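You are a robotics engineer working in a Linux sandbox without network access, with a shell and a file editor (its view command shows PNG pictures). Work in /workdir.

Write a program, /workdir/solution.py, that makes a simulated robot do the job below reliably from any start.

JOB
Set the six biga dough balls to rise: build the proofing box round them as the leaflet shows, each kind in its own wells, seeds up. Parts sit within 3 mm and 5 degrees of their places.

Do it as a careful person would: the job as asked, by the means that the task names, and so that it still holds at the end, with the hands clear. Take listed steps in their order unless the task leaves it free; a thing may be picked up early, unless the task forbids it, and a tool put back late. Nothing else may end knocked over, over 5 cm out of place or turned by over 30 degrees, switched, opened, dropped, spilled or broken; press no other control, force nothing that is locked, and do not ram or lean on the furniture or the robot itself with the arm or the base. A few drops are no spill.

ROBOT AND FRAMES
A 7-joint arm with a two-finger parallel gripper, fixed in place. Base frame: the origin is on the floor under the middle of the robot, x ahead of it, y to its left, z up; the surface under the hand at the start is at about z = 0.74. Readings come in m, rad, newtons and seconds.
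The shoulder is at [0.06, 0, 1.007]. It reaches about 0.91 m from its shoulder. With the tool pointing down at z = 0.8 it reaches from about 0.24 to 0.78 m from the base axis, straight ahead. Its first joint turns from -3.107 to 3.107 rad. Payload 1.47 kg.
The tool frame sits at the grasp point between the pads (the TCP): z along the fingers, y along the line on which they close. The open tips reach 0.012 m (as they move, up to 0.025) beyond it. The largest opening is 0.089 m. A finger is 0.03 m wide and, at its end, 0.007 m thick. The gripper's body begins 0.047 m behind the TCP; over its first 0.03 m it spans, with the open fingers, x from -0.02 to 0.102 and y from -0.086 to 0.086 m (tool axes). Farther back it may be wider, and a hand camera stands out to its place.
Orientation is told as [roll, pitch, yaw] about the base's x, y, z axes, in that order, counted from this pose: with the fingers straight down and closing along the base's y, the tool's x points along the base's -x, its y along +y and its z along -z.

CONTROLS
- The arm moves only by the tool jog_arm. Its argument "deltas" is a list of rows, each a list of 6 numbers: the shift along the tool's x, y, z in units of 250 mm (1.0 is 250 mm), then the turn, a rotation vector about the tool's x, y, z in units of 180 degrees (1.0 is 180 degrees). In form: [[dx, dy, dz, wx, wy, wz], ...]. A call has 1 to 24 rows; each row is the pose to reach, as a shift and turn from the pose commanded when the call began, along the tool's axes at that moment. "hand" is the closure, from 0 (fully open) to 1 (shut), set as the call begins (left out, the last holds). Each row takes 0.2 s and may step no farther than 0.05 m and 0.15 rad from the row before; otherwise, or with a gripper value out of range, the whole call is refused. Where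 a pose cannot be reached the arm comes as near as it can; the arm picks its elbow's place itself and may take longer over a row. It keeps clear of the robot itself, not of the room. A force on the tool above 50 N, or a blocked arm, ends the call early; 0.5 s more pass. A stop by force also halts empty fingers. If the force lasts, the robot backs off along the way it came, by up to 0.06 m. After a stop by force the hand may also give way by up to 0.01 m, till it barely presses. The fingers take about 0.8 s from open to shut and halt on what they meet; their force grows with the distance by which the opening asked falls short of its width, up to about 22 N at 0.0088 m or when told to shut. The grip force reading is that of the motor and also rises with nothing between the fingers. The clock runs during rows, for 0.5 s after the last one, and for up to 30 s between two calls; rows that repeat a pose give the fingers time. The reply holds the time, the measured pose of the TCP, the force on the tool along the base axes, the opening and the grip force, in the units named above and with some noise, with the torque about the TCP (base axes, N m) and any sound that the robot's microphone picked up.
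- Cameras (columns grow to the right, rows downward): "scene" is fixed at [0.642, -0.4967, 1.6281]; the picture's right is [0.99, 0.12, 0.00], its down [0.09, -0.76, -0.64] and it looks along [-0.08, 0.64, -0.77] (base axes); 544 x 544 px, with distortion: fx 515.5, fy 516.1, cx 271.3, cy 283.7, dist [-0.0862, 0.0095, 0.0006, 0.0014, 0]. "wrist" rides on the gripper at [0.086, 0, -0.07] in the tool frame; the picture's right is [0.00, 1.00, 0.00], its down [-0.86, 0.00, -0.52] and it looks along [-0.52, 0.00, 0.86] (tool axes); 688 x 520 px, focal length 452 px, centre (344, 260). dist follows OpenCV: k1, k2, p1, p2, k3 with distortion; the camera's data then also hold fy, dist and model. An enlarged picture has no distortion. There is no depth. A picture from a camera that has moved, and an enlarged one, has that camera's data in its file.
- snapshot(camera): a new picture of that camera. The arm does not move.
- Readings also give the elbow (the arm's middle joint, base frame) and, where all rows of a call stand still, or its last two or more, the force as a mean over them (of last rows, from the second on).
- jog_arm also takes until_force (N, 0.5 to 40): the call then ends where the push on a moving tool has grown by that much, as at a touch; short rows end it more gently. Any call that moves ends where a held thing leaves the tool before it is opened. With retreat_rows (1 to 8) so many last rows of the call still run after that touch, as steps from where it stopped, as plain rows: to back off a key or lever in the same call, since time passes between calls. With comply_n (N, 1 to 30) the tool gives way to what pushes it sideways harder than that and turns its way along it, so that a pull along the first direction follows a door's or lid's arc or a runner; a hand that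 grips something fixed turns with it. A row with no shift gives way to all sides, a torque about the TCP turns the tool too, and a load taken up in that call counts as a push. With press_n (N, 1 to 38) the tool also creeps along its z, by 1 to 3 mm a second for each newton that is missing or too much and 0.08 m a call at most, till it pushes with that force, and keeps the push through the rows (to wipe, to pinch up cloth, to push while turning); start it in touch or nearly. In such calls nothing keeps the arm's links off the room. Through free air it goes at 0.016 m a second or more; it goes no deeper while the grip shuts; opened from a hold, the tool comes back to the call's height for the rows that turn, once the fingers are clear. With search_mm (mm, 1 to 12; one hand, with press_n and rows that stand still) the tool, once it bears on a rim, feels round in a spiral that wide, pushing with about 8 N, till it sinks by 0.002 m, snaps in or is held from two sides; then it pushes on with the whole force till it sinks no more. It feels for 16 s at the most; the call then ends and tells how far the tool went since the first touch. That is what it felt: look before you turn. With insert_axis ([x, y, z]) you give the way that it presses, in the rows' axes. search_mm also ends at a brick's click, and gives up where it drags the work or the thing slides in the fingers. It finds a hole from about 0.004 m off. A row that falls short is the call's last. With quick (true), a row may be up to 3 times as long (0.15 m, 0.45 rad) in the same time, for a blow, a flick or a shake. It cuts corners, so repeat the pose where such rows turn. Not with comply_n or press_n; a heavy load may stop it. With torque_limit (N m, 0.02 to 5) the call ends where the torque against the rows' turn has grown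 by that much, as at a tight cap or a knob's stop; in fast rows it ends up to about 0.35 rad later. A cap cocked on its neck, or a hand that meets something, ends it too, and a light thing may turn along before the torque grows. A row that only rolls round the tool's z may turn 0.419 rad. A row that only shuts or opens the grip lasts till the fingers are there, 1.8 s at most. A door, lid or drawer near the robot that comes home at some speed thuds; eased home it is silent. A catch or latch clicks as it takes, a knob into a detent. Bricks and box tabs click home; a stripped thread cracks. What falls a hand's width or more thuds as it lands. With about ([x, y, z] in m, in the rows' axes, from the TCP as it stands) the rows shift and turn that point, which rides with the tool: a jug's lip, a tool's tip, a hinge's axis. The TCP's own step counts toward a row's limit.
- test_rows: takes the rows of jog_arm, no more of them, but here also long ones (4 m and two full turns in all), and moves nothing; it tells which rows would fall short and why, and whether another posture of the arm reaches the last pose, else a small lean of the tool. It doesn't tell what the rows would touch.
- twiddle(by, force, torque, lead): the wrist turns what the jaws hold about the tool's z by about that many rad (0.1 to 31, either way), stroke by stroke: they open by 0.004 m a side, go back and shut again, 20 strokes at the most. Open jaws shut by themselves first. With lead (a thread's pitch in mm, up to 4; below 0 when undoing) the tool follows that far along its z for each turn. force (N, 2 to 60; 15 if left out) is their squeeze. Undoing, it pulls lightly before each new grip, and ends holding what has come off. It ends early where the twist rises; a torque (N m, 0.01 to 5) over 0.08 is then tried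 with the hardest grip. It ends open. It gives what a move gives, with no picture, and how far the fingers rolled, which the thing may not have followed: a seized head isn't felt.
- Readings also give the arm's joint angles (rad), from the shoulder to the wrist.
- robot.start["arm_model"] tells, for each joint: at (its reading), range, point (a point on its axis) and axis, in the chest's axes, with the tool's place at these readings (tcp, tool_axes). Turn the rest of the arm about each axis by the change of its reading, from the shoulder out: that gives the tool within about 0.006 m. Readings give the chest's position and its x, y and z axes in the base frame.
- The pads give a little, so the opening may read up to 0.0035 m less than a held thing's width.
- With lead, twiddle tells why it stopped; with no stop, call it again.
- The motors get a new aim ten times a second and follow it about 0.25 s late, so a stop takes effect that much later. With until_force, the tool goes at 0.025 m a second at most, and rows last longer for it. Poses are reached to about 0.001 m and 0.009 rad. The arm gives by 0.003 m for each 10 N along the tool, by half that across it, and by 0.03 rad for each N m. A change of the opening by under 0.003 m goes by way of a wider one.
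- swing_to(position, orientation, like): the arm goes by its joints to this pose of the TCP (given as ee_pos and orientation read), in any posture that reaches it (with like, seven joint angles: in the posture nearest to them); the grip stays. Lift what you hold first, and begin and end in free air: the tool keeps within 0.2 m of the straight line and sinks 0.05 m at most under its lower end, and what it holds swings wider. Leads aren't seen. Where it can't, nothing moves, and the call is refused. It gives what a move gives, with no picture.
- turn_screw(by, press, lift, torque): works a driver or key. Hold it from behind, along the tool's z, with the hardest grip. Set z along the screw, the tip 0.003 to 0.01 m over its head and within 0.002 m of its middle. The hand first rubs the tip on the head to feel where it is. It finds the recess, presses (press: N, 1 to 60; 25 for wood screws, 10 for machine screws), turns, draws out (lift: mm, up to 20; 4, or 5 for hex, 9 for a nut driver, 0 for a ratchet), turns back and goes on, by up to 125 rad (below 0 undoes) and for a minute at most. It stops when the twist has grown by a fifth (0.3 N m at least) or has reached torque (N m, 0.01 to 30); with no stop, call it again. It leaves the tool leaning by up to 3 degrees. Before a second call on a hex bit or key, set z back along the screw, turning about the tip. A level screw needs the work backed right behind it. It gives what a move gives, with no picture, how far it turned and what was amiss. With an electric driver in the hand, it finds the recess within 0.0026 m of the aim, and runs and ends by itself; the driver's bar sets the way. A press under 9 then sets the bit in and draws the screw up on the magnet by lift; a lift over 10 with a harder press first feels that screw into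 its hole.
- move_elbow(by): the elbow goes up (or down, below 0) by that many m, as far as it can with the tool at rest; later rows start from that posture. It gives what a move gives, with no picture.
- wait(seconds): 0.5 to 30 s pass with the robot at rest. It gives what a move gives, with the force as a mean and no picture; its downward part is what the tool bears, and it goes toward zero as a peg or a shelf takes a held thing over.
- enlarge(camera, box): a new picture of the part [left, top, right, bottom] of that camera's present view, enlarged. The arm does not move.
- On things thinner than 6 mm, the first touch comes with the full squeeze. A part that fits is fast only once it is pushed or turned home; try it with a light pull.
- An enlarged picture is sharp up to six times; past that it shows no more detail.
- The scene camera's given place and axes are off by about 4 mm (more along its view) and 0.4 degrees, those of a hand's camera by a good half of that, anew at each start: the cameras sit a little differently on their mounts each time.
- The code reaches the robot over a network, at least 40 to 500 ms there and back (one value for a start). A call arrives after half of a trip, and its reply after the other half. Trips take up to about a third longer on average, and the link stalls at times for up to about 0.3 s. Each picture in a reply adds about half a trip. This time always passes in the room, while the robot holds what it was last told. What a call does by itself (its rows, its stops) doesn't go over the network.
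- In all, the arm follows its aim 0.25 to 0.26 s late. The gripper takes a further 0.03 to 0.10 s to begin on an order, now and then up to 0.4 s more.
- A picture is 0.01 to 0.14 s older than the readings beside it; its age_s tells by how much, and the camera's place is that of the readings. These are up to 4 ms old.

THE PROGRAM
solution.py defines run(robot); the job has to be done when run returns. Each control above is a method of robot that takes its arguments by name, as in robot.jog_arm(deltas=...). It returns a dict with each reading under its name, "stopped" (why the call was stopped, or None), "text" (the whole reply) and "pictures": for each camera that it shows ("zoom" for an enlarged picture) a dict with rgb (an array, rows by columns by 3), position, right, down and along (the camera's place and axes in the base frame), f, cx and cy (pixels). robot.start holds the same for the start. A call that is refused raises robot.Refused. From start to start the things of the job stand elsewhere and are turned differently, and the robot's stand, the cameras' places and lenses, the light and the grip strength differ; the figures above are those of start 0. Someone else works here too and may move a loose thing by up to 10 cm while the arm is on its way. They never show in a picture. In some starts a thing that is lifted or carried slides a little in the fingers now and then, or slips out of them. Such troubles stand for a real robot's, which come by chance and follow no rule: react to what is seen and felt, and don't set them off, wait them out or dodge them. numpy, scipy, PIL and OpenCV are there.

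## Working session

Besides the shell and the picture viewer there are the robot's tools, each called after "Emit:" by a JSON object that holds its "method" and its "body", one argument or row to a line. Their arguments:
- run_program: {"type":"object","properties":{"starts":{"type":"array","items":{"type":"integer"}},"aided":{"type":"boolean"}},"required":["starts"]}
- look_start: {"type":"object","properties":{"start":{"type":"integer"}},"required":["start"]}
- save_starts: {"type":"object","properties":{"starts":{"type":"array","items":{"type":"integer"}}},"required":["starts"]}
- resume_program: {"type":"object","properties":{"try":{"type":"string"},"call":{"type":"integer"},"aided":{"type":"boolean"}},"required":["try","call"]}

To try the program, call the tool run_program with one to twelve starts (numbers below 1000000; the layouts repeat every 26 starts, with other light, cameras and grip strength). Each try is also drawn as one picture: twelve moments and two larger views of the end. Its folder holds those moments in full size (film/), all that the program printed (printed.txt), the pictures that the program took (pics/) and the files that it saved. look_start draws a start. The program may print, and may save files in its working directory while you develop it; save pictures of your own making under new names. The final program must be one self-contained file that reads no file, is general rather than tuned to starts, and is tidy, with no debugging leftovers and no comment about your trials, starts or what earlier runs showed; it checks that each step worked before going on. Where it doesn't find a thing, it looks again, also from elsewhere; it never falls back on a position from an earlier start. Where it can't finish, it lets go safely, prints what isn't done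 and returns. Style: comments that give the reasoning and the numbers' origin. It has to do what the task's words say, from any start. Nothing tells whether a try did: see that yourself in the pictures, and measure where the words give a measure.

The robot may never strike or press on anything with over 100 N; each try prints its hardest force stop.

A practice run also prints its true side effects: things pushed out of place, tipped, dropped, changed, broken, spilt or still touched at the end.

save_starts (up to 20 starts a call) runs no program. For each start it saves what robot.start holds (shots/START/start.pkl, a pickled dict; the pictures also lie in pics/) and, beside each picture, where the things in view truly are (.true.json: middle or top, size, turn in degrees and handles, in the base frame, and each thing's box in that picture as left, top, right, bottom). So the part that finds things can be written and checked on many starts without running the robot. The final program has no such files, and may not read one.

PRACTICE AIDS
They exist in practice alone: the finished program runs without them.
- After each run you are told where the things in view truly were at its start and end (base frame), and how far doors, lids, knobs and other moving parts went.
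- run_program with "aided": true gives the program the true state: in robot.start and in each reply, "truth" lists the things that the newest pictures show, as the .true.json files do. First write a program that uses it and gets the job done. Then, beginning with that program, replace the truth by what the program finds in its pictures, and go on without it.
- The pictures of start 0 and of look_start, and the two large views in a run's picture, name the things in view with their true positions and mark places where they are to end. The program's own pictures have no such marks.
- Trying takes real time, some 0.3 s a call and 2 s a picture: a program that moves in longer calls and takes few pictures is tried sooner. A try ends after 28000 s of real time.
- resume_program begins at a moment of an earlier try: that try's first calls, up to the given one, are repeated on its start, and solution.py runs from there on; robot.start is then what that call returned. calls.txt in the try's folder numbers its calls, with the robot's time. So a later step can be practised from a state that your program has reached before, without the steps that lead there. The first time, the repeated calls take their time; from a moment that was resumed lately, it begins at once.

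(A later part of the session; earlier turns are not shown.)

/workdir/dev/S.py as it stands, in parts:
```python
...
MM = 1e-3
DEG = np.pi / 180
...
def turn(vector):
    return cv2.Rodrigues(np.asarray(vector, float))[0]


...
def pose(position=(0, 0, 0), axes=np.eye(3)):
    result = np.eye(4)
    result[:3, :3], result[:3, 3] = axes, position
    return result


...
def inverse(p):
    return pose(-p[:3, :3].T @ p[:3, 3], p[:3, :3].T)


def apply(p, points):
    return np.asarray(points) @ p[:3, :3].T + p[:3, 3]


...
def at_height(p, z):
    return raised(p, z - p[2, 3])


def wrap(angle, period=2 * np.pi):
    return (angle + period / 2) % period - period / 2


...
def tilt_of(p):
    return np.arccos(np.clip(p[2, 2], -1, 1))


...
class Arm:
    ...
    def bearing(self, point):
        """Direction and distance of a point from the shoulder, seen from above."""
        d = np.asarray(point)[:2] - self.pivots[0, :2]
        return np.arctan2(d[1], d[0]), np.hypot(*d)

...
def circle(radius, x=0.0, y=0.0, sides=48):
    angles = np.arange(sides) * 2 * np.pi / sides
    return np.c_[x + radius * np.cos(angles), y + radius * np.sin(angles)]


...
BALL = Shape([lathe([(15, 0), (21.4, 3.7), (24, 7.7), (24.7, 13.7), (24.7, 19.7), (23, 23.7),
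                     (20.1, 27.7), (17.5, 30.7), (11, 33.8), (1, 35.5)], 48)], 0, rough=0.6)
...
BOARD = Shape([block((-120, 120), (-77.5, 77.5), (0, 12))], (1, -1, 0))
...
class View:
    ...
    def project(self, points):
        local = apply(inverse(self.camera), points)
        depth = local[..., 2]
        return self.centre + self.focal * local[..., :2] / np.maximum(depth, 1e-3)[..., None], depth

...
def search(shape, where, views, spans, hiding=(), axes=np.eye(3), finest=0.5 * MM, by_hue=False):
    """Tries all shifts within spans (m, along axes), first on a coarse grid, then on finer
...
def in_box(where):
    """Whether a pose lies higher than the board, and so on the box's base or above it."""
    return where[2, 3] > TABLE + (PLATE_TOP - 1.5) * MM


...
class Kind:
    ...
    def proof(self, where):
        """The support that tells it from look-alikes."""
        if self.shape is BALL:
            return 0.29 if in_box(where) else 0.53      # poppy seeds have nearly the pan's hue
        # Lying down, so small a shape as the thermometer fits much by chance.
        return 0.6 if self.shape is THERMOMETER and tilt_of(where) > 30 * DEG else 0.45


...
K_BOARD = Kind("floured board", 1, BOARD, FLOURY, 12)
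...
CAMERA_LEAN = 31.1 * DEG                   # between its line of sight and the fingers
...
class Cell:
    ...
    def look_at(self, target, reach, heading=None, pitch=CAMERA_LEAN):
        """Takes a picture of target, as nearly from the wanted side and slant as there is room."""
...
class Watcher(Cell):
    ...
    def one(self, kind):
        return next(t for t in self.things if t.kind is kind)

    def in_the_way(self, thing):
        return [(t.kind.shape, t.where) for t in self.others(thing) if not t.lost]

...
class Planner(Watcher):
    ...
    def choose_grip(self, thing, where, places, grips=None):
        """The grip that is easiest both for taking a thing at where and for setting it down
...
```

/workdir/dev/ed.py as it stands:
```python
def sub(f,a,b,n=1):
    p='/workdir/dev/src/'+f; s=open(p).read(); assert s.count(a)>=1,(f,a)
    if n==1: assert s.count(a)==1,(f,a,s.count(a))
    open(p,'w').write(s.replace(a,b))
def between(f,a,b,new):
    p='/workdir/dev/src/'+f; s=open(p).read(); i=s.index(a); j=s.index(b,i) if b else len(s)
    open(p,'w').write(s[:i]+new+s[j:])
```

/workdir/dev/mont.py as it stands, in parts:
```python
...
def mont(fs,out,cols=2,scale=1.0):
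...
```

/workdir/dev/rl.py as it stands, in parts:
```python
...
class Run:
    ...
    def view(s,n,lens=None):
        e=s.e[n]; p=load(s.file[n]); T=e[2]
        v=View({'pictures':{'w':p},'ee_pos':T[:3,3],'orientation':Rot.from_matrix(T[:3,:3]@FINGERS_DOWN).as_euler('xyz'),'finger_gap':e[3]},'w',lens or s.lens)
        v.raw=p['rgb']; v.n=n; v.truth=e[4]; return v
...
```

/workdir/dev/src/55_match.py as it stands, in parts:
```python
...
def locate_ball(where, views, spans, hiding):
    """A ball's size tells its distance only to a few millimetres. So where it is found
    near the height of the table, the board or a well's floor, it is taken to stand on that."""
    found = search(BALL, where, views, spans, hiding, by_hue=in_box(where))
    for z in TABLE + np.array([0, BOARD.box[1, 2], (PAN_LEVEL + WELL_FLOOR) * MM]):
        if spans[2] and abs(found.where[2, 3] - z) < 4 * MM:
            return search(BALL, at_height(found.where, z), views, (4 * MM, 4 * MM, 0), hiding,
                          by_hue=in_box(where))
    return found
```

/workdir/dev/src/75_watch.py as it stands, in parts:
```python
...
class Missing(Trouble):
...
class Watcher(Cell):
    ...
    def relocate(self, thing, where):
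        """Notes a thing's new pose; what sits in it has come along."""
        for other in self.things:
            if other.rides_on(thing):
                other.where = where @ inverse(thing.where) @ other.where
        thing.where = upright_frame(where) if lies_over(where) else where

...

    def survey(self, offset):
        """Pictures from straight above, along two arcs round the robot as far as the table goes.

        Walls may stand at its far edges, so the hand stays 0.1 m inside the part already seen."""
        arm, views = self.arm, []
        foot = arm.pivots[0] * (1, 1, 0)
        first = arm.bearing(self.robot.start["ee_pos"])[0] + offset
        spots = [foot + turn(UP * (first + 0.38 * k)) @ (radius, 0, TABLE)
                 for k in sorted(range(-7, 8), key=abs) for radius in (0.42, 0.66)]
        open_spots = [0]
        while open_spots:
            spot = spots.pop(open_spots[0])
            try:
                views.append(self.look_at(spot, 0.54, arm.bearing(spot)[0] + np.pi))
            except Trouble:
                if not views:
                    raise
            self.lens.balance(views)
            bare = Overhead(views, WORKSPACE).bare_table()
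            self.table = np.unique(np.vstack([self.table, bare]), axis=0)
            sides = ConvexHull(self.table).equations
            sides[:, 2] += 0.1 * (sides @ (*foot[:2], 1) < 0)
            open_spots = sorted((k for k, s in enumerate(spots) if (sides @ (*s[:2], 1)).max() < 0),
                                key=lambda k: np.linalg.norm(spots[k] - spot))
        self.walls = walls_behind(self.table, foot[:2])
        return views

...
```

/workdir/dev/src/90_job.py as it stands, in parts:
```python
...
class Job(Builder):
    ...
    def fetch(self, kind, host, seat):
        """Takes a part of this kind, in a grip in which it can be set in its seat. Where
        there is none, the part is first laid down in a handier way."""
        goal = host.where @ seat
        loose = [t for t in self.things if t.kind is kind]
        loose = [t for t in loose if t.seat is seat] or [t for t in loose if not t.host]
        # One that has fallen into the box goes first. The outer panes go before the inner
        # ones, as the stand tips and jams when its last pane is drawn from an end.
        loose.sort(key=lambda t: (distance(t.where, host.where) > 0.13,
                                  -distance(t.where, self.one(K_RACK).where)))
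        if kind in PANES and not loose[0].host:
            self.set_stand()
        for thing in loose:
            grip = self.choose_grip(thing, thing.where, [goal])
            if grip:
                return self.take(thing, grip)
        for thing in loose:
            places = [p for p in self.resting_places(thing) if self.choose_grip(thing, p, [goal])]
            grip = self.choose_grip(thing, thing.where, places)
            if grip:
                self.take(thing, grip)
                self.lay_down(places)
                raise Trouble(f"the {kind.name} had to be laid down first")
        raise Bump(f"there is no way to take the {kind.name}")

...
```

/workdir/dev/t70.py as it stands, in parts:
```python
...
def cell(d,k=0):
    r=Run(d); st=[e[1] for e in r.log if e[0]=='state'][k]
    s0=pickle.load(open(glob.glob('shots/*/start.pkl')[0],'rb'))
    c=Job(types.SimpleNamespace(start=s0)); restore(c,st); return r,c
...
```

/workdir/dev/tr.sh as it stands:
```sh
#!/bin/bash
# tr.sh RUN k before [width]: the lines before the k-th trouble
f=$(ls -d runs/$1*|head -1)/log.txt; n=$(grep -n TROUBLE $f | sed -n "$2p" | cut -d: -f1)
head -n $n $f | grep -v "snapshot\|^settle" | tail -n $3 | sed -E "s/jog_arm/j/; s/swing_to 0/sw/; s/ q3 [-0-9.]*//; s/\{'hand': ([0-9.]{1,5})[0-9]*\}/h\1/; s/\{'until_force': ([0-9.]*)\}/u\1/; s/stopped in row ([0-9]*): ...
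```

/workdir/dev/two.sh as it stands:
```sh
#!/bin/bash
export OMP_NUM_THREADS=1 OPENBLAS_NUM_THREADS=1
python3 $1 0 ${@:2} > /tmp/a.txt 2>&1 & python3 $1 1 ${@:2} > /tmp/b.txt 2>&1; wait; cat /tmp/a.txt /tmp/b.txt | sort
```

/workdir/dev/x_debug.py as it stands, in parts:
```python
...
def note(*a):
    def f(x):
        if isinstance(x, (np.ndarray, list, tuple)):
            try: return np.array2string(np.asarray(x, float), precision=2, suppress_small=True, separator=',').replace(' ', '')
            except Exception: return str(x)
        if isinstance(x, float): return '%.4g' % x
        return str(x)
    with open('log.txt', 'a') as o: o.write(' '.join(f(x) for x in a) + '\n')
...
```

Emit:
{"method": "run_program", "body": {
  "starts": [79,91,96,99,101,103,81,100],
  "aided": true
}}

```text
start 79: the program ran to its end; ended at 152 s after 54 calls; force stops 0; side effects: none; picture: runs/031_start79/film.png
truly, at the start (base frame, m): proofing box base middle [0.474, -0.043, 0.799], turned -91.0 degrees; terracotta warming tile middle [0.324, 0.026, 0.748], turned -92.0 degrees; roll pan middle [0.645, -0.338, 0.752], turned -174.0 degrees; wooden rail middle [0.598, -0.04, 0.75], turned -90.0 degrees; wooden rail middle [0.647, -0.065, 0.75], turned -102.0 degrees; floured dough ball middle [0.298, -0.199, 0.764], turned -179.0 degrees; floured dough ball middle [0.469, -0.519, 0.758], turned 63.0 degrees; poppy seed dough ball middle [0.35, -0.381, 0.77], turned 108.0 degrees; poppy seed dough ball middle [0.369, -0.522, 0.758], turned 32.0 degrees; flax seed dough ball middle [0.433, -0.378, 0.77], turned -47.0 degrees; flax seed dough ball middle [0.291, -0.49, 0.758], turned -76.0 degrees; short side pane middle [0.529, 0.248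, 0.797], turned -97.0 degrees; short side pane middle [0.569, 0.244, 0.797], turned -97.0 degrees; long side pane middle [0.608, 0.239, 0.797], turned -97.0 degrees; long side pane middle [0.648, 0.234, 0.797], turned -97.0 degrees; proofing box lid middle [0.39, 0.344, 0.759], turned 91.0 degrees
truly, at the end (base frame, m): proofing box base middle [0.474, -0.043, 0.799], turned -91.0 degrees; terracotta warming tile middle [0.324, 0.026, 0.748], turned -92.0 degrees; roll pan middle [0.645, -0.338, 0.752], turned -174.0 degrees; wooden rail middle [0.598, -0.04, 0.75], turned -90.0 degrees; wooden rail middle [0.647, -0.065, 0.75], turned -102.0 degrees; floured dough ball middle [0.298, -0.199, 0.764], turned -179.0 degrees; floured dough ball middle [0.469, -0.519, 0.758], turned 63.0 degrees; poppy seed dough ball middle [0.35, -0.381, 0.77], turned 108.0 degrees; poppy seed dough ball middle [0.369, -0.522, 0.758], turned 32.0 degrees; flax seed dough ball middle [0.433, -0.378, 0.77], turned -47.0 degrees; flax seed dough ball middle [0.291, -0.49, 0.758], turned -76.0 degrees; short side pane middle [0.529, 0.248, 0.797], turned -97.0 degrees; short side pane middle [0.569, 0.244, 0.797], turned -97.0 degrees; long side pane middle [0.608, 0.239, 0.797], turned -97.0 degrees; long side pane middle [0.648, 0.234, 0.797], turned -97.0 degrees; proofing box lid middle [0.39, 0.344, 0.759], turned 91.0 degrees

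start 91: the program ran to its end; ended at 172 s after 62 calls; force stops 0; side effects: none; picture: runs/031_start91/film.png
truly, at the start (base frame, m): proofing box base middle [0.522, 0.076, 0.799], turned -93.0 degrees; terracotta warming tile middle [0.363, 0.081, 0.748], turned -83.0 degrees; roll pan middle [0.68, -0.21, 0.752], turned -13.0 degrees; wooden rail middle [0.648, 0.039, 0.75], turned -88.0 degrees; wooden rail middle [0.686, 0.004, 0.75], turned 92.0 degrees; floured dough ball middle [0.395, -0.105, 0.77], turned 19.0 degrees; floured dough ball middle [0.321, -0.312, 0.763], turned 132.0 degrees; poppy seed dough ball middle [0.437, -0.312, 0.77], turned -96.0 degrees; poppy seed dough ball middle [0.524, -0.118, 0.763], turned 109.0 degrees; flax seed dough ball middle [0.501, -0.423, 0.758], turned -16.0 degrees; flax seed dough ball middle [0.408, -0.43, 0.758], turned 11.0 degrees; short side pane middle [0.581, 0.319, 0.797], turned -77.0 degrees; short side pane middle [0.619, 0.328, 0.797], turned -77.0 degrees; long side pane middle [0.658, 0.337, 0.797], turned -77.0 degrees; long side pane middle [0.697, 0.346, 0.797], turned -77.0 degrees; proofing box lid middle [0.436, 0.407, 0.759], turned -88.0 degrees
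truly, at the end (base frame, m): proofing box base middle [0.522, 0.076, 0.799], turned -93.0 degrees; terracotta warming tile middle [0.363, 0.081, 0.748], turned -83.0 degrees; roll pan middle [0.68, -0.21, 0.752], turned -13.0 degrees; wooden rail middle [0.648, 0.039, 0.75], turned -88.0 degrees; wooden rail middle [0.686, 0.004, 0.75], turned 92.0 degrees; floured dough ball middle [0.395, -0.105, 0.77], turned 19.0 degrees; floured dough ball middle [0.321, -0.312, 0.763], turned 132.0 degrees; poppy seed dough ball middle [0.437, -0.312, 0.77], turned -96.0 degrees; poppy seed dough ball middle [0.524, -0.118, 0.763], turned 109.0 degrees; flax seed dough ball middle [0.501, -0.423, 0.758], turned -16.0 degrees; flax seed dough ball middle [0.408, -0.43, 0.758], turned 11.0 degrees; proofing box lid middle [0.436, 0.407, 0.759], turned -88.0 degrees; dial thermometer middle [0.638, -0.399, 0.762], turned -77.0 degrees; floured board middle [0.422, -0.223, 0.746], turned -93.0 degrees; thermometer block middle [0.644, -0.361, 0.772], turned -87.0 degrees

start 96: the program ran to its end; ended at 143 s after 52 calls; force stops 0; side effects: none; picture: runs/031_start96/film.png
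truly, at the start (base frame, m): proofing box base middle [0.423, 0.382, 0.799], turned -43.0 degrees; terracotta warming tile middle [0.319, 0.242, 0.748], turned -49.0 degrees; roll pan middle [0.686, 0.232, 0.752], turned -49.0 degrees; wooden rail middle [0.476, 0.519, 0.75], turned -42.0 degrees; wooden rail middle [0.533, 0.543, 0.75], turned 140.0 degrees; floured dough ball middle [0.557, -0.035, 0.763], turned -31.0 degrees; floured dough ball middle [0.613, 0.1, 0.77], turned 17.0 degrees; poppy seed dough ball middle [0.554, 0.17, 0.77], turned 80.0 degrees; poppy seed dough ball middle [0.248, 0.351, 0.758], turned -102.0 degrees; flax seed dough ball middle [0.66, -0.042, 0.758], turned -104.0 degrees; flax seed dough ball middle [0.433, 0.177, 0.758], turned 46.0 degrees; short side pane middle [0.27, 0.616, 0.797], turned -26.0 degrees; short side pane middle [0.287, 0.652, 0.797], turned -26.0 degrees; long side pane middle [0.305, 0.688, 0.797], turned -26.0 degrees; long side pane middle [0.323, 0.724, 0.797], turned -26.0 degrees; proofing box lid middle [0.139, 0.52, 0.759], turned -49.0 degrees
truly, at the end (base frame, m): proofing box base middle [0.423, 0.382, 0.799], turned -43.0 degrees; terracotta warming tile middle [0.319, 0.242, 0.748], turned -49.0 degrees; roll pan middle [0.686, 0.232, 0.752], turned -49.0 degrees; wooden rail middle [0.476, 0.519, 0.75], turned -42.0 degrees; wooden rail middle [0.533, 0.543, 0.75], turned 140.0 degrees; floured dough ball middle [0.557, -0.035, 0.763], turned -31.0 degrees; floured dough ball middle [0.613, 0.1, 0.77], turned 17.0 degrees; poppy seed dough ball middle [0.554, 0.17, 0.77], turned 80.0 degrees; poppy seed dough ball middle [0.248, 0.351, 0.758], turned -102.0 degrees; flax seed dough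 ball middle [0.66, -0.042, 0.758], turned -104.0 degrees; flax seed dough ball middle [0.433, 0.177, 0.758], turned 46.0 degrees; short side pane middle [0.27, 0.616, 0.797], turned -26.0 degrees; short side pane middle [0.287, 0.652, 0.797], turned -26.0 degrees; long side pane middle [0.305, 0.688, 0.797], turned -26.0 degrees; long side pane middle [0.323, 0.724, 0.797], turned -26.0 degrees; proofing box lid middle [0.139, 0.52, 0.759], turned -49.0 degrees

start 99: the program ran to its end; ended at 171 s after 60 calls; force stops 0; side effects: none; picture: runs/031_start99/film.png
truly, at the start (base frame, m): proofing box base middle [0.519, 0.067, 0.799], turned -88.0 degrees; terracotta warming tile middle [0.345, 0.063, 0.748], turned -91.0 degrees; roll pan middle [0.595, -0.217, 0.752], turned -92.0 degrees; wooden rail middle [0.648, 0.122, 0.75], turned -87.0 degrees; wooden rail middle [0.693, 0.06, 0.75], turned -90.0 degrees; floured dough ball middle [0.345, 0.186, 0.758], turned 18.0 degrees; floured dough ball middle [0.33, -0.334, 0.764], turned -18.0 degrees; poppy seed dough ball middle [0.467, -0.326, 0.77], turned 137.0 degrees; poppy seed dough ball middle [0.37, -0.064, 0.758], turned -43.0 degrees; flax seed dough ball middle [0.53, -0.456, 0.758], turned 170.0 degrees; flax seed dough ball middle [0.328, -0.172, 0.763], turned -109.0 degrees; short side pane middle [0.569, 0.393, 0.797], turned -82.0 degrees; short side pane middle [0.609, 0.399, 0.797], turned -82.0 degrees; long side pane middle [0.648, 0.404, 0.797], turned -82.0 degrees; long side pane middle [0.688, 0.41, 0.797], turned -82.0 degrees; proofing box lid middle [0.427, 0.372, 0.759], turned -93.0 degrees
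truly, at the end (base frame, m): proofing box base middle [0.519, 0.067, 0.799], turned -88.0 degrees; terracotta warming tile middle [0.345, 0.063, 0.748], turned -91.0 degrees; roll pan middle [0.595, -0.217, 0.752], turned -92.0 degrees; wooden rail middle [0.693, 0.06, 0.75], turned -90.0 degrees; floured dough ball middle [0.345, 0.186, 0.758], turned 18.0 degrees; floured dough ball middle [0.33, -0.334, 0.764], turned -18.0 degrees; poppy seed dough ball middle [0.467, -0.326, 0.77], turned 137.0 degrees; poppy seed dough ball middle [0.37, -0.064, 0.758], turned -43.0 degrees; flax seed dough ball middle [0.53, -0.456, 0.758], turned 170.0 degrees; flax seed dough ball middle [0.328, -0.172, 0.763], turned -109.0 degrees; short side pane middle [0.569, 0.393, 0.797], turned -82.0 degrees; short side pane middle [0.609, 0.399, 0.797], turned -82.0 degrees; long side pane middle [0.648, 0.404, 0.797], turned -82.0 degrees; long side pane middle [0.688, 0.41, 0.797], turned -82.0 degrees; proofing box lid middle [0.427, 0.372, 0.759], turned -93.0 degrees; dial thermometer middle [0.756, -0.229, 0.753], turned -79.0 degrees

start 101: the program ran to its end; ended at 154 s after 60 calls; force stops 0; side effects: none; picture: runs/031_start101/film.png
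truly, at the start (base frame, m): proofing box base middle [0.32, 0.405, 0.799], turned -45.0 degrees; terracotta warming tile middle [0.164, 0.338, 0.748], turned 122.0 degrees; roll pan middle [0.621, 0.293, 0.752], turned -46.0 degrees; wooden rail middle [0.386, 0.536, 0.75], turned 137.0 degrees; wooden rail middle [0.481, 0.554, 0.75], turned -47.0 degrees; floured dough ball middle [0.308, 0.142, 0.763], turned 106.0 degrees; floured dough ball middle [0.704, 0.066, 0.758], turned -122.0 degrees; poppy seed dough ball middle [0.4, 0.128, 0.77], turned -52.0 degrees; poppy seed dough ball middle [0.516, 0.146, 0.77], turned -146.0 degrees; flax seed dough ball middle [0.475, -0.026, 0.762], turned -75.0 degrees; flax seed dough ball middle [0.272, 0.238, 0.758], turned -30.0 degrees; short side pane middle [0.196, 0.655, 0.797], turned -33.0 degrees; short side pane middle [0.218, 0.689, 0.797], turned -33.0 degrees; long side pane middle [0.24, 0.722, 0.797], turned -33.0 degrees; long side pane middle [0.262, 0.755, 0.797], turned -33.0 degrees; proofing box lid middle [0.035, 0.58, 0.759], turned -57.0 degrees
truly, at the end (base frame, m): proofing box base middle [0.32, 0.405, 0.799], turned -45.0 degrees; terracotta warming tile middle [0.164, 0.338, 0.748], turned 122.0 degrees; roll pan middle [0.621, 0.293, 0.752], turned -46.0 degrees; wooden rail middle [0.386, 0.536, 0.75], turned 137.0 degrees; wooden rail middle [0.481, 0.554, 0.75], turned -47.0 degrees; floured dough ball middle [0.308, 0.142, 0.763], turned 106.0 degrees; floured dough ball middle [0.704, 0.066, 0.758], turned -122.0 degrees; poppy seed dough ball middle [0.4, 0.128, 0.77], turned -52.0 degrees; poppy seed dough ball middle [0.516, 0.146, 0.77], turned -146.0 degrees; flax seed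 dough ball middle [0.475, -0.026, 0.762], turned -75.0 degrees; flax seed dough ball middle [0.272, 0.238, 0.758], turned -30.0 degrees; proofing box lid middle [0.035, 0.58, 0.759], turned -57.0 degrees; dial thermometer middle [0.613, 0.033, 0.753], turned -20.0 degrees; floured board middle [0.457, 0.132, 0.746], turned -45.0 degrees; thermometer block middle [0.681, 0.151, 0.772], turned -45.0 degrees

start 103: the program ran to its end; ended at 136 s after 50 calls; force stops 0; side effects: none; picture: runs/031_start103/film.png
truly, at the start (base frame, m): proofing box base middle [0.305, 0.42, 0.799], turned -47.0 degrees; terracotta warming tile middle [0.197, 0.315, 0.748], turned -54.0 degrees; roll pan middle [0.579, 0.305, 0.752], turned 138.0 degrees; wooden rail middle [0.415, 0.523, 0.75], turned -45.0 degrees; wooden rail middle [0.408, 0.615, 0.75], turned -41.0 degrees; floured dough ball middle [0.308, 0.197, 0.763], turned 56.0 degrees; floured dough ball middle [0.682, 0.037, 0.758], turned -144.0 degrees; poppy seed dough ball middle [0.383, 0.136, 0.77], turned 62.0 degrees; poppy seed dough ball middle [0.735, 0.194, 0.758], turned -49.0 degrees; flax seed dough ball middle [0.466, 0.165, 0.77], turned 92.0 degrees; flax seed dough ball middle [0.61, -0.004, 0.758], turned -73.0 degrees; short side pane middle [0.129, 0.67, 0.797], turned -43.0 degrees; short side pane middle [0.156, 0.7, 0.797], turned -43.0 degrees; long side pane middle [0.183, 0.729, 0.797], turned -43.0 degrees; long side pane middle [0.21, 0.759, 0.797], turned -43.0 degrees; proofing box lid middle [0.034, 0.574, 0.759], turned -45.0 degrees
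truly, at the end (base frame, m): proofing box base middle [0.305, 0.42, 0.799], turned -47.0 degrees; terracotta warming tile middle [0.197, 0.315, 0.748], turned -54.0 degrees; roll pan middle [0.579, 0.305, 0.752], turned 138.0 degrees; wooden rail middle [0.415, 0.523, 0.75], turned -45.0 degrees; wooden rail middle [0.408, 0.615, 0.75], turned -41.0 degrees; floured dough ball middle [0.308, 0.197, 0.763], turned 56.0 degrees; floured dough ball middle [0.682, 0.037, 0.758], turned -144.0 degrees; poppy seed dough ball middle [0.383, 0.136, 0.77], turned 62.0 degrees; poppy seed dough ball middle [0.735, 0.194, 0.758], turned -49.0 degrees; flax seed dough ball middle [0.466, 0.165, 0.77], turned 92.0 degrees; flax seed dough ball middle [0.61, -0.004, 0.758], turned -73.0 degrees; short side pane middle [0.129, 0.67, 0.797], turned -43.0 degrees; short side pane middle [0.156, 0.7, 0.797], turned -43.0 degrees; long side pane middle [0.183, 0.729, 0.797], turned -43.0 degrees; long side pane middle [0.21, 0.759, 0.797], turned -43.0 degrees; proofing box lid middle [0.034, 0.574, 0.759], turned -45.0 degrees

start 81: the program ran to its end; ended at 219 s after 90 calls; force stops 0; side effects: none; picture: runs/031_start81/film.png
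truly, at the start (base frame, m): proofing box base middle [0.461, 0.029, 0.799], turned -90.0 degrees; terracotta warming tile middle [0.296, 0.01, 0.748], turned -88.0 degrees; roll pan middle [0.547, -0.226, 0.752], turned 86.0 degrees; wooden rail middle [0.6, 0.018, 0.75], turned 96.0 degrees; wooden rail middle [0.68, 0.088, 0.75], turned -80.0 degrees; floured dough ball middle [0.314, -0.108, 0.758], turned 89.0 degrees; floured dough ball middle [0.617, -0.457, 0.758], turned -153.0 degrees; poppy seed dough ball middle [0.269, -0.276, 0.763], turned -83.0 degrees; poppy seed dough ball middle [0.373, -0.445, 0.758], turned -90.0 degrees; flax seed dough ball middle [0.274, -0.398, 0.764], turned 131.0 degrees; flax seed dough ball middle [0.384, -0.369, 0.77], turned 14.0 degrees; short side pane middle [0.54, 0.294, 0.797], turned -64.0 degrees; short side pane middle [0.576, 0.311, 0.797], turned -64.0 degrees; long side pane middle [0.611, 0.329, 0.797], turned -64.0 degrees; long side pane middle [0.647, 0.347, 0.797], turned -64.0 degrees; proofing box lid middle [0.376, 0.355, 0.759], turned -93.0 degrees
truly, at the end (base frame, m): proofing box base middle [0.461, 0.029, 0.799], turned -90.0 degrees; terracotta warming tile middle [0.296, 0.01, 0.748], turned -88.0 degrees; roll pan middle [0.547, -0.226, 0.752], turned 86.0 degrees; wooden rail middle [0.6, 0.018, 0.75], turned 96.0 degrees; wooden rail middle [0.68, 0.088, 0.75], turned -80.0 degrees; floured dough ball middle [0.314, -0.108, 0.758], turned 89.0 degrees; floured dough ball middle [0.617, -0.457, 0.758], turned -153.0 degrees; poppy seed dough ball middle [0.269, -0.276, 0.763], turned -83.0 degrees; poppy seed dough ball middle [0.373, -0.445, 0.758], turned -90.0 degrees; flax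 seed dough ball middle [0.274, -0.398, 0.764], turned 131.0 degrees; flax seed dough ball middle [0.384, -0.369, 0.77], turned 14.0 degrees; short side pane middle [0.54, 0.294, 0.797], turned -64.0 degrees; short side pane middle [0.576, 0.311, 0.797], turned -64.0 degrees; long side pane middle [0.611, 0.329, 0.797], turned -64.0 degrees; long side pane middle [0.647, 0.347, 0.797], turned -64.0 degrees; proofing box lid middle [0.376, 0.355, 0.759], turned -93.0 degrees

start 100: the program ran to its end; ended at 206 s after 80 calls; force stops 0; side effects: none; picture: runs/031_start100/film.png
truly, at the start (base frame, m): proofing box base middle [0.474, -0.027, 0.799], turned -89.0 degrees; terracotta warming tile middle [0.324, 0.018, 0.748], turned 94.0 degrees; roll pan middle [0.546, -0.303, 0.752], turned -89.0 degrees; wooden rail middle [0.6, -0.048, 0.75], turned -90.0 degrees; wooden rail middle [0.65, -0.006, 0.75], turned 78.0 degrees; floured dough ball middle [0.297, -0.282, 0.77], turned 165.0 degrees; floured dough ball middle [0.368, -0.363, 0.77], turned 40.0 degrees; poppy seed dough ball middle [0.398, -0.493, 0.758], turned 158.0 degrees; poppy seed dough ball middle [0.425, -0.252, 0.77], turned 156.0 degrees; flax seed dough ball middle [0.284, -0.484, 0.758], turned -79.0 degrees; flax seed dough ball middle [0.35, -0.191, 0.764], turned 166.0 degrees; short side pane middle [0.513, 0.223, 0.797], turned -87.0 degrees; short side pane middle [0.553, 0.225, 0.797], turned -87.0 degrees; long side pane middle [0.593, 0.227, 0.797], turned -87.0 degrees; long side pane middle [0.633, 0.229, 0.797], turned -87.0 degrees; proofing box lid middle [0.382, 0.286, 0.759], turned -91.0 degrees
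truly, at the end (base frame, m): proofing box base middle [0.474, -0.027, 0.799], turned -89.0 degrees; terracotta warming tile middle [0.324, 0.018, 0.748], turned 94.0 degrees; roll pan middle [0.546, -0.303, 0.752], turned -89.0 degrees; floured dough ball middle [0.297, -0.282, 0.77], turned 165.0 degrees; floured dough ball middle [0.368, -0.363, 0.77], turned 40.0 degrees; poppy seed dough ball middle [0.398, -0.493, 0.758], turned 158.0 degrees; poppy seed dough ball middle [0.425, -0.252, 0.77], turned 156.0 degrees; flax seed dough ball middle [0.284, -0.484, 0.758], turned -79.0 degrees; flax seed dough ball middle [0.35, -0.191, 0.764], turned 166.0 degrees; short side pane middle [0.513, 0.223, 0.797], turned -87.0 degrees; short side pane middle [0.553, 0.225, 0.797], turned -87.0 degrees; long side pane middle [0.593, 0.227, 0.797], turned -87.0 degrees; long side pane middle [0.633, 0.229, 0.797], turned -87.0 degrees; proofing box lid middle [0.382, 0.286, 0.759], turned -91.0 degrees; dial thermometer middle [0.785, -0.325, 0.753], turned -117.0 degrees; thermometer block middle [0.538, -0.475, 0.772], turned -90.0 degrees
```

```bash
cd /workdir; cat > dev/t75.py <<'EOF'
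from rl import *
def balls():
    for d in sorted(glob.glob('runs/031*')):
        r=Run(d)
        for e in r.log:
            if e[0]=='ball': yield r,e[1],e[2]
def crop(v,P,size=.045,px=150):
    p,z=v.project(np.array(P)); s=size*v.focal[0]/z
    M=np.array([[2*s/px,0,p[0]-s],[0,2*s/px,p[1]-s]])
    return cv2.warpAffine(v.raw,M,(px,px),flags=cv2.INTER_CUBIC|cv2.WARP_INVERSE_MAP)
if __name__=='__main__':
    ims=[]
    for r,t,ns in balls():
        print(r.dir[5:],t['name'][:6],t['tilt'],ns)
        if t['tilt']>3:
            for n in ns:
                I=Image.fromarray(crop(r.view(n),t['centre'])); ImageDraw.Draw(I).text((2,2),'%s %d'%(r.dir[-3:],t['tilt']),fill='red'); ims.append(np.array(I))
    mont(ims,'v/a.png',8,1.2)
EOF
python3 dev/t75.py
```

```text
031_start100 flax s 47 [50, 52, 54, 56]
031_start100 floure 0 [58, 60, 62, 64]
031_start100 floure 0 [66, 68, 70, 72]
031_start100 poppy  0 [74, 76, 78, 80]
031_start101 floure 23 [30, 32, 34, 36]
031_start101 flax s 20 [38, 40, 42, 44]
031_start101 floure 0 [46, 48, 50, 52]
031_start101 poppy  0 [54, 56, 58, 60]
031_start103 floure 25 [28, 30, 32, 34]
031_start103 floure 0 [36, 38, 40, 42]
031_start103 poppy  0 [44, 46, 48, 50]
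031_start79 floure 39 [32, 34, 36, 38]
031_start79 floure 0 [40, 42, 44, 46]
031_start79 poppy  0 [48, 50, 52, 54]
031_start81 poppy  25 [52, 54, 56, 58]
031_start81 flax s 37 [60, 62, 64, 66]
031_start81 floure 0 [68, 70, 72, 74]
031_start81 floure 0 [76, 78, 80, 82]
031_start81 poppy  0 [84, 86, 88, 90]
031_start91 floure 27 [32, 34, 36, 38]
031_start91 poppy  26 [40, 42, 44, 46]
031_start91 floure 0 [48, 50, 52, 54]
031_start91 poppy  0 [56, 58, 60, 62]
031_start96 floure 25 [30, 32, 34, 36]
031_start96 floure 0 [38, 40, 42, 44]
031_start96 poppy  0 [46, 48, 50, 52]
031_start99 floure 37 [30, 32, 34, 36]
031_start99 flax s 29 [38, 40, 42, 44]
031_start99 floure 0 [46, 48, 50, 52]
031_start99 poppy  0 [54, 56, 58, 60]
```

View /workdir/v/a.png

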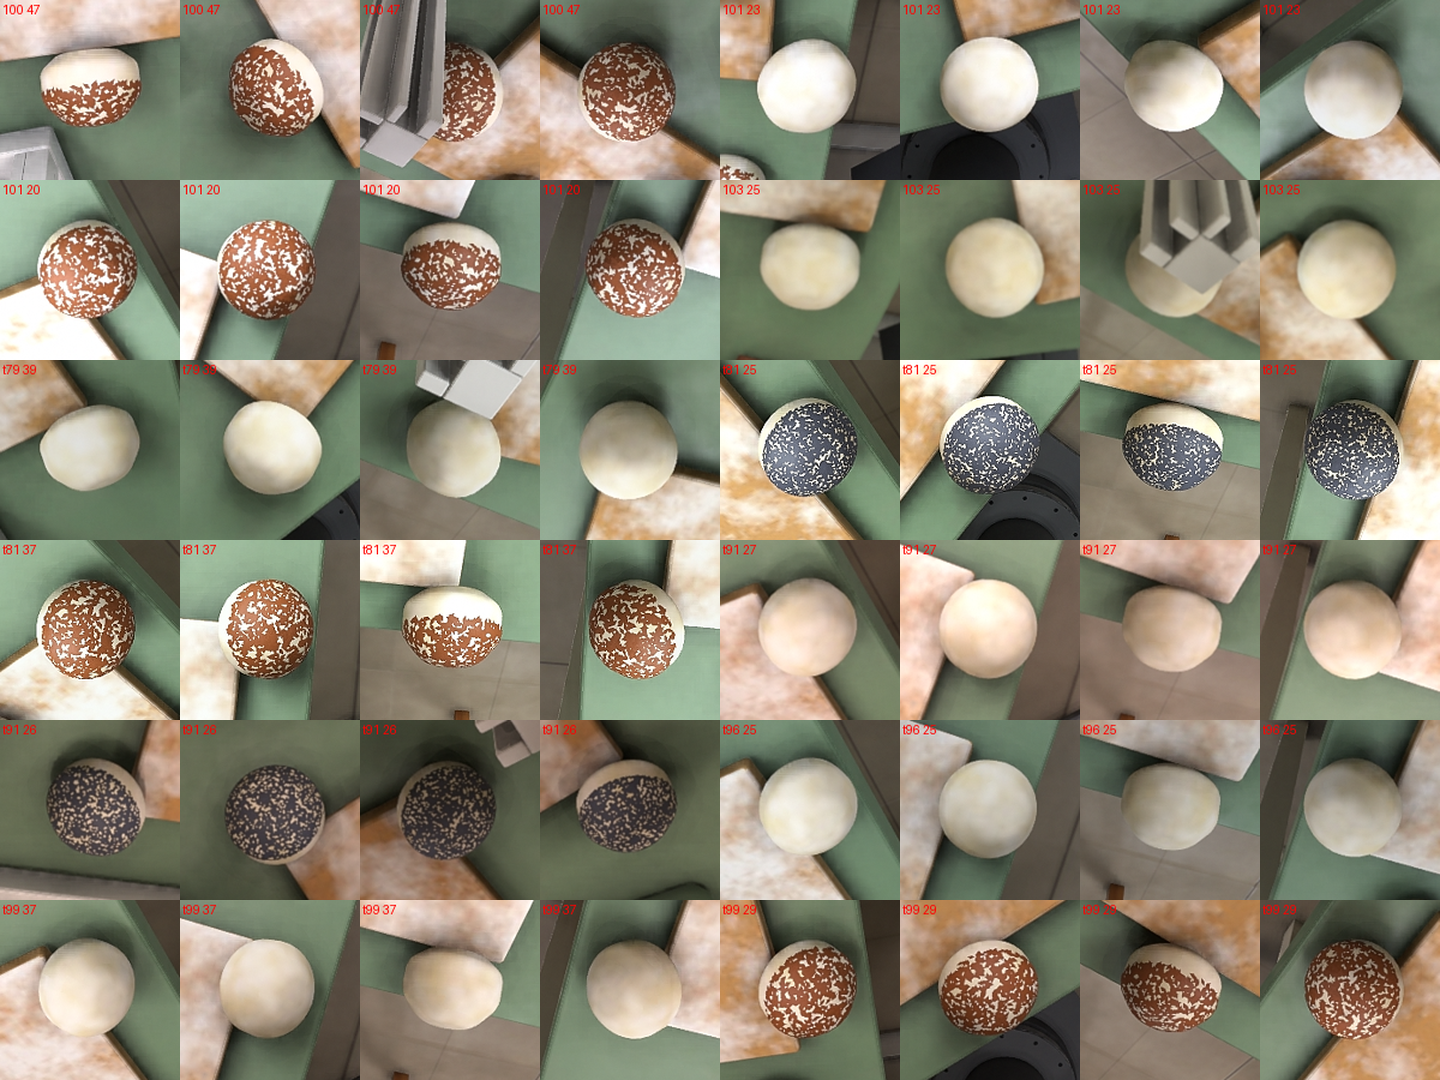

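```bash
cd /workdir; cat > dev/t76.py <<'EOF'
from t75 import *
from t70 import cell
import sys,time,S
S.note=lambda *a:None; S.QUIET=True
def lean_ball(where, views, hiding):
    tried={}
    def match(lean,centre,span):
        axes=turn((*lean,0))
        return search(BALL,pose(centre-axes@BALL.middle,axes),views,(span,)*3,hiding,by_hue=in_box(where)),lean
    best=upright=match(np.zeros(2),apply(where,BALL.middle),6*MM)
    for step in (28*DEG,14*DEG,7*DEG):
        centre=apply(best[0].where,BALL.middle)
        best=max([best]+[match(best[1]+d,centre,2*MM) for d in circle(step,sides=6)],key=lambda m:m[0].support)
    return upright[0],best[0]
for k,(r,t,ns) in enumerate(balls()):
    if k%2!=int(sys.argv[1]): continue
    _,c=cell(r.dir); P=np.array(t['centre'])
    me=min([x for x in c.things if x.kind.shape is BALL],key=lambda x:np.linalg.norm(x.where[:3,3]-P))
    B=c.one(K_BOARD).where; l=apply(inverse(B),P)[:2]; d=l-np.clip(l,-BOARD.box[1,:2]+.004,BOARD.box[1,:2]-.004); out=B[:2,:2]@d
    s='%s %s %2d edge %3.0f |'%(r.dir[-3:],t['name'][:4],t['tilt'],np.linalg.norm(d)/MM-4)
    for sel in ((0,1,2,3),(0,2,3),(0,2)):
        views=[r.view(ns[i]) for i in sel]; t0=time.time()
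        u,b=lean_ball(me.where,views,c.in_the_way(me))
        a=b.where[:3,2]
        s+=' %.2f %.2f tilt %2.0f dir %4.0f z %4.1f |'%(u.support,b.support,tilt_of(b.where)/DEG,wrap(np.arctan2(a[1],a[0])-np.arctan2(out[1],out[0]))/DEG,(apply(b.where,BALL.middle)[2]-P[2])/MM)
    print('T' if t['tilt'] else 'U',s,'%.0fs'%(time.time()-t0),flush=True)
EOF
time dev/two.sh dev/t76.py
```

```text
T 100 flax 47 edge  15 | 0.67 0.80 tilt 49 dir    3 z  0.2 | 0.67 0.79 tilt 49 dir    3 z -0.2 | 0.66 0.80 tilt 42 dir    3 z  0.8 | 3s
T 101 flax 20 edge  23 | 0.77 0.82 tilt 19 dir  -24 z  0.8 | 0.76 0.81 tilt 19 dir  -24 z  0.8 | 0.77 0.82 tilt 19 dir  -24 z  0.8 | 2s
T 101 flou 23 edge  19 | 0.78 0.82 tilt 25 dir   -1 z -0.3 | 0.77 0.81 tilt 25 dir   -1 z -0.2 | 0.76 0.81 tilt 25 dir   -1 z -0.3 | 2s
T 103 flou 25 edge  18 | 0.79 0.80 tilt 25 dir   -4 z  0.2 | 0.78 0.79 tilt 25 dir   -4 z  0.3 | 0.79 0.81 tilt 28 dir   10 z  0.8 | 2s
T t79 flou 39 edge  14 | 0.73 0.80 tilt 37 dir    7 z  0.3 | 0.73 0.78 tilt 37 dir    7 z  0.3 | 0.71 0.80 tilt 37 dir    7 z  0.3 | 2s
T t81 flax 37 edge  12 | 0.74 0.81 tilt 36 dir   -7 z  0.3 | 0.75 0.82 tilt 31 dir  -13 z  0.3 | 0.77 0.83 tilt 31 dir  -13 z  0.3 | 2s
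T t81 popp 25 edge  16 | 0.68 0.75 tilt 19 dir  -11 z  0.3 | 0.71 0.77 tilt 25 dir  -16 z  0.3 | 0.74 0.80 tilt 24 dir   -0 z  0.3 | 2s
T t91 flou 27 edge  17 | 0.70 0.74 tilt 31 dir   -3 z  0.7 | 0.69 0.72 tilt 31 dir   -3 z  0.7 | 0.69 0.73 tilt 31 dir   -3 z  0.7 | 2s
T t91 popp 26 edge  20 | 0.67 0.76 tilt 24 dir    3 z  0.8 | 0.70 0.77 tilt 31 dir   10 z  0.3 | 0.69 0.76 tilt 24 dir    3 z  0.7 | 3s
T t96 flou 25 edge  18 | 0.73 0.74 tilt 25 dir   -1 z -0.2 | 0.71 0.73 tilt 25 dir   -1 z -0.2 | 0.71 0.72 tilt 12 dir   15 z -0.7 | 2s
T t99 flax 29 edge  18 | 0.75 0.82 tilt 31 dir   -7 z  0.8 | 0.75 0.82 tilt 31 dir   -7 z  0.8 | 0.75 0.83 tilt 31 dir   -7 z  1.2 | 2s
T t99 flou 37 edge  15 | 0.67 0.74 tilt 36 dir    0 z  0.3 | 0.66 0.73 tilt 36 dir    0 z  0.3 | 0.65 0.72 tilt 37 dir  -11 z  0.3 | 2s
U 100 flou  0 edge  -4 | 0.76 0.76 tilt 12 dir -180 z  0.2 | 0.73 0.74 tilt 14 dir  150 z -0.2 | 0.73 0.74 tilt  7 dir  150 z -0.2 | 2s
U 100 flou  0 edge  -4 | 0.78 0.79 tilt  7 dir  150 z  0.2 | 0.77 0.78 tilt  7 dir  150 z  0.2 | 0.76 0.77 tilt  7 dir  150 z  0.2 | 3s
U 100 popp  0 edge  45 | 0.79 0.79 tilt  0 dir   93 z  0.8 | 0.79 0.79 tilt  0 dir   93 z  0.8 | 0.79 0.79 tilt  0 dir   93 z  0.8 | 2s
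U 101 flou  0 edge 119 | 0.79 0.80 tilt  7 dir -132 z -0.2 | 0.79 0.79 tilt  7 dir -132 z -0.2 | 0.80 0.80 tilt  7 dir -132 z -0.2 | 2s
U 101 popp  0 edge  -4 | 0.81 0.81 tilt  0 dir    0 z -0.2 | 0.81 0.81 tilt  0 dir    0 z -0.2 | 0.80 0.80 tilt  0 dir    0 z -0.2 | 2s
U 103 flou  0 edge 132 | 0.83 0.83 tilt  0 dir   40 z -0.2 | 0.82 0.82 tilt  0 dir   40 z -0.2 | 0.82 0.82 tilt  0 dir   40 z -0.2 | 2s
U 103 popp  0 edge  -4 | 0.73 0.73 tilt  7 dir   90 z -0.2 | 0.74 0.74 tilt  7 dir   90 z -0.2 | 0.72 0.72 tilt  7 dir   90 z -0.2 | 2s
U t79 flou  0 edge  94 | 0.81 0.81 tilt  7 dir  -72 z  0.2 | 0.81 0.81 tilt  7 dir  -72 z  0.2 | 0.81 0.82 tilt  7 dir  -72 z  0.2 | 2s
U t79 popp  0 edge  -4 | 0.76 0.76 tilt  0 dir    0 z  0.8 | 0.75 0.76 tilt 14 dir   90 z  0.2 | 0.75 0.75 tilt  0 dir    0 z  0.2 | 2s
U t81 flou  0 edge  52 | 0.83 0.83 tilt  0 dir  -90 z  0.2 | 0.82 0.82 tilt  7 dir   60 z -0.2 | 0.84 0.84 tilt  0 dir  -90 z -0.7 | 3s
U t81 flou  0 edge 186 | 0.81 0.81 tilt  7 dir -131 z -0.2 | 0.81 0.81 tilt  0 dir   19 z -0.2 | 0.82 0.82 tilt  0 dir   19 z  0.2 | 2s
U t81 popp  0 edge  45 | 0.80 0.80 tilt  0 dir   90 z  0.3 | 0.80 0.80 tilt  0 dir   90 z  0.3 | 0.79 0.79 tilt  0 dir   90 z  0.8 | 2s
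U t91 flou  0 edge  -4 | 0.73 0.73 tilt  7 dir   90 z  0.2 | 0.73 0.73 tilt  7 dir   90 z  0.3 | 0.75 0.75 tilt  7 dir   90 z  0.3 | 2s
U t91 popp  0 edge  -4 | 0.77 0.77 tilt  0 dir    0 z  0.3 | 0.77 0.77 tilt  0 dir    0 z  0.3 | 0.78 0.78 tilt  0 dir    0 z  0.2 | 2s
U t96 flou  0 edge  -4 | 0.64 0.65 tilt  7 dir  150 z -0.8 | 0.63 0.63 tilt  7 dir  150 z -0.8 | 0.60 0.61 tilt  7 dir  150 z -1.2 | 3s
U t96 popp  0 edge  -4 | 0.75 0.75 tilt  0 dir    0 z -0.2 | 0.75 0.75 tilt  7 dir   30 z -0.2 | 0.75 0.75 tilt  7 dir   30 z -0.7 | 2s
U t99 flou  0 edge 304 | 0.83 0.83 tilt  7 dir  119 z -0.2 | 0.83 0.83 tilt  7 dir  119 z -0.2 | 0.83 0.83 tilt  7 dir  119 z -0.2 | 2s
U t99 popp  0 edge  -4 | 0.77 0.77 tilt  0 dir    0 z  0.3 | 0.77 0.77 tilt  0 dir    0 z  0.3 | 0.76 0.76 tilt 14 dir  150 z  0.3 | 2s
real	2m46.316s
user	5m21.838s
sys	0m1.063s
```

```bash
cd /workdir/dev; cat > /tmp/e1.py <<'EOF'
from ed import *
sub('55_match.py','''        if spans[2] and abs(found.where[2, 3] - z) < 4 * MM:
            return search(BALL, at_height(found.where, z), views, (4 * MM, 4 * MM, 0), hiding,
                          by_hue=in_box(where))
    return found
''','''        if spans[2] and abs(found.where[2, 3] - z) < 4 * MM and tilt_of(where) < DEG:
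            return search(BALL, at_height(found.where, z), views, (4 * MM, 4 * MM, 0), hiding,
                          by_hue=in_box(where))
    return found


def lean_ball(where, views, hiding):
    """A ball may lean on an edge or lie on its sloping underside, and would lie so in its
    well too. Seen from all round, its flattened outline tells the tilt to some 10 degrees.
    Small tilts count as none, as the ball rocks upright from them."""
    def match(lean, middle, span):
        axes = turn((*lean, 0))
        return search(BALL, pose(middle - axes @ BALL.middle, axes), views, (span,) * 3, hiding,
                      by_hue=in_box(where)), lean

    upright = best = match(np.zeros(2), apply(where, BALL.middle), 6 * MM)
    for step in np.array([30, 16, 10, 6]) * DEG:
        middle = apply(best[0].where, BALL.middle)
        best = max([best] + [match(best[1] + change, middle, 2 * MM) for change in circle(step, sides=6)],
                   key=lambda m: m[0].support)
    note("lean", tilt_of(best[0].where) / DEG, upright[0].support, best[0].support, apply(best[0].where, BALL.middle) / MM)
    return (best if tilt_of(best[0].where) > 17 * DEG else upright)[0]
''')
sub('75_watch.py','''    def survey(self, offset):''','''    def size_up(self, ball):
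        """Looks at a ball from three sides to see how it lies."""
        middle = apply(ball.where, BALL.middle)
        facing = self.arm.bearing(middle)[0] + np.pi
        views = [self.look_at(middle, 0.24, facing + side, CAMERA_LEAN - slant * DEG)
                 for side, slant in ((-1.2, 40), (1.2, 40), (np.pi, 30))]
        found = lean_ball(ball.where, views, self.in_the_way(ball))
        if found.support < ball.kind.proof(ball.where):
            raise Missing(ball)
        self.relocate(ball, found.where)

    def survey(self, offset):''')
sub('90_job.py','''        for thing in loose:
            grip = self.choose_grip(thing, thing.where, [goal])
''','''        for thing in loose:
            if kind.shape is BALL:
                self.size_up(thing)
            grip = self.choose_grip(thing, thing.where, [goal])
''')
EOF
PYTHONPATH=. python3 /tmp/e1.py; cd ..; dev/tr.sh 029_start73 2 12; dev/tr.sh 029_start73 3 10; grep -A14 "TROUBLE a move" runs/029_start73/log.txt | grep -v "search\|fit " | cut -c1-120 | head -30; grep "=====\|FOUND\|TROUBLE" runs/029_start73/log.txt | sed -n '22,60p' | cut -c1-100
```

```text
#308 754.1 j 1 h0.346 [577.2,156.7,897.4] F [1.,-0.2,0.3] [0.,0.,0.01] gap 58.1/0N 
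#309 755.4 j 2 [577.8,158.3,899.6] F [0.2,-0.2,-0.3] [0.02,-0.02,0.02] gap 58.1/0N 
#310 758.3 sw [329.5,-171.9,894.5] F [1.1,-0.4,-0.1] [0.01,-0.02,0.01] gap 58.1/0N 
 search BALL [311.] d [-1.5,0.,3.] sup 0.82 0.83 at [328.5,-172.,749.]
 search BALL [311.] d [-1.,0.,0.] sup 0.81 0.82 at [327.5,-172.,752.]
#312 762.8 j 6 u4 [327.9,-171.5,828.4] F [0.9,0.1,-0.1] [-0.02,0.03,0.] gap 58.1/0N 
 search BALL [311.,313.] d [0.5,0.,-1.5] sup 0.84 0.84 at [328.,-172.,750.5]
 search BALL [311.,313.] d [-1.,0.,0.] sup 0.83 0.84 at [327.,-172.,752.]
#314 766.8 j 11 u4 [327.2,-171.7,788.4] F [-0.6,-0.6,-0.1] [-0.02,0.,0.01] gap 58.1/0N 
#315 768.2 j 1 h0.527 [327.2,-171.7,788.8] F [-0.7,0.6,1.3] [-0.03,0.,-0.05] gap 46.1/9N 
#316 769.6 j 5 [327.8,-172.5,797.3] F [0.8,-0.1,-1.1] [-0.01,-0.01,-0.03] gap 42.2/0N stopped in row 3: the held thing left the to
TROUBLE a move ended early (stopped in row 3: the held thing left the tool; the commanded pose is now the measured one)
#324 802.9 sw [332.2,-171.6,894.2] F [-0.1,0.1,-0.2] [0.02,-0.01,-0.04] gap 58.4/0N 
 search BALL [325.] d [-3.5,0.5,2.5] sup 0.82 0.84 at [328.5,-171.,749.5]
 search BALL [325.] d [-1.,0.,0.] sup 0.81 0.82 at [327.5,-171.,752.]
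#326 807.4 j 6 u4 [328.2,-170.6,828.5] F [-0.4,0.5,-0.4] [0.03,0.01,-0.02] gap 58.4/0N 
 search BALL [325.,327.] d [1.,0.,-2.] sup 0.84 0.83 at [328.5,-171.,750.]
 search BALL [325.,327.] d [-1.,0.,0.] sup 0.83 0.84 at [327.5,-171.,752.]
#328 811.4 j 11 u4 [326.9,-170.9,788.1] F [0.3,0.9,-0.2] [0.02,0.04,0.02] gap 58.4/0N 
#329 812.7 j 1 h0.527 [326.8,-170.8,788.3] F [0.,-0.7,-0.5] [0.,-0.01,0.01] gap 46.1/11N 
#330 814.1 j 5 [327.8,-171.9,797.7] F [-0.2,0.2,0.7] [0.,0.02,0.01] gap 41.6/0N stopped in row 3: the held thing left the tool; th
TROUBLE a move ended early (stopped in row 3: the held thing left the tool; the commanded pose is now the measured one)
TROUBLE a move ended early (stopped in row 3: the held thing left the tool; the commanded pose is now the measured one)
#317 771.7 jog_arm 6  [325.9,-171.,896.6] F [0.2,-0.3,0.6] [-0.01,0.03,-0.02] gap 42.2/0N q3 0.02 
#318 773.4 jog_arm 1 {'hand': 0.0} [325.9,-171.1,896.5] F [-0.6,-0.6,0.2] [-0.01,-0.03,0.] gap 88.5/0N q3 0.02 
#319 777.5 swing_to 0  [296.2,-152.9,971.9] F [-0.8,-0.3,0.5] [-0.03,0.,0.] gap 88.5/0N q3 -0.01 
#320 snapshot {'camera': 'wrist'}
#321 780.8 swing_to 0  [356.3,-148.,972.] F [-0.1,0.3,0.1] [-0.01,0.,0.01] gap 88.5/0N q3 -0.02 
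#322 snapshot {'camera': 'wrist'}
   cand flax seed dough ball 0.76132566 0.7092 [332.,-171.5,747.]
   cand flax seed dough ball 0.14540386 0.09104 [544.,-176.5,746.5]
   cand flax seed dough ball 0.11300563 0.04684 [514.,-343.,740.]
FOUND flax seed dough ball [332.,-171.5,747.] -0 0
--
TROUBLE a move ended early (stopped in row 3: the held thing left the tool; the commanded pose is now the measured one)
#331 816.2 jog_arm 6  [327.7,-171.3,895.8] F [0.4,0.2,-1.1] [-0.03,0.02,0.04] gap 41.6/0N q3 0.03 
#332 817.7 jog_arm 1 {'hand': 0.0} [327.7,-171.3,895.7] F [-0.2,-0.1,-0.5] [-0.01,-0.02,0.02] gap 88.8/0N q3 0.03 
#333 821.8 swing_to 0  [297.1,-152.,972.3] F [-0.9,0.2,0.2] [-0.02,-0.03,0.] gap 88.8/0N q3 -0.01 
#334 snapshot {'camera': 'wrist'}
#335 825.1 swing_to 0  [356.9,-146.9,972.3] F [0.6,0.,0.1] [-0.06,-0.03,0.03] gap 88.8/0N q3 -0.01 
#336 snapshot {'camera': 'wrist'}
   cand flax seed dough ball 0.7183913 0.7156 [331.,-172.,745.5]
   cand flax seed dough ball 0.11300563 0.1538 [520.,-334.5,752.]
   cand flax seed dough ball 0.15503104 0.05692 [572.,-145.5,752.]
===== 0 terracotta warming tile after call 28
===== 1 wooden rail after call 52
===== 2 wooden rail after call 98
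===== 3 roll pan after call 122
===== 4 floured dough ball after call 144
TROUBLE the floured dough ball does not go in
FOUND floured dough ball [420.,-440.,740.] -0 0
===== 5 floured dough ball after call 203
===== 6 poppy seed dough ball after call 229
===== 7 poppy seed dough ball after call 254
===== 8 flax seed dough ball after call 279
===== 9 flax seed dough ball after call 307
TROUBLE a move ended early (stopped in row 3: the held thing left the tool; the commanded pose is no
FOUND flax seed dough ball [332.,-171.5,747.] -0 0
TROUBLE a move ended early (stopped in row 3: the held thing left the tool; the commanded pose is no
FOUND flax seed dough ball [331.,-172.,745.5] -0 0
TROUBLE the flax seed dough ball does not go in
FOUND flax seed dough ball [420.,-445.,740.] -0 0
===== 10 long side pane after call 392
===== 11 long side pane after call 420
===== 12 short side pane after call 446
===== 13 short side pane after call 473
===== 14 proofing box lid after call 500
===== 15 dial thermometer after call 532
FOUND dial thermometer [788.76,-222.57,741.81] -167.7 72.61
```

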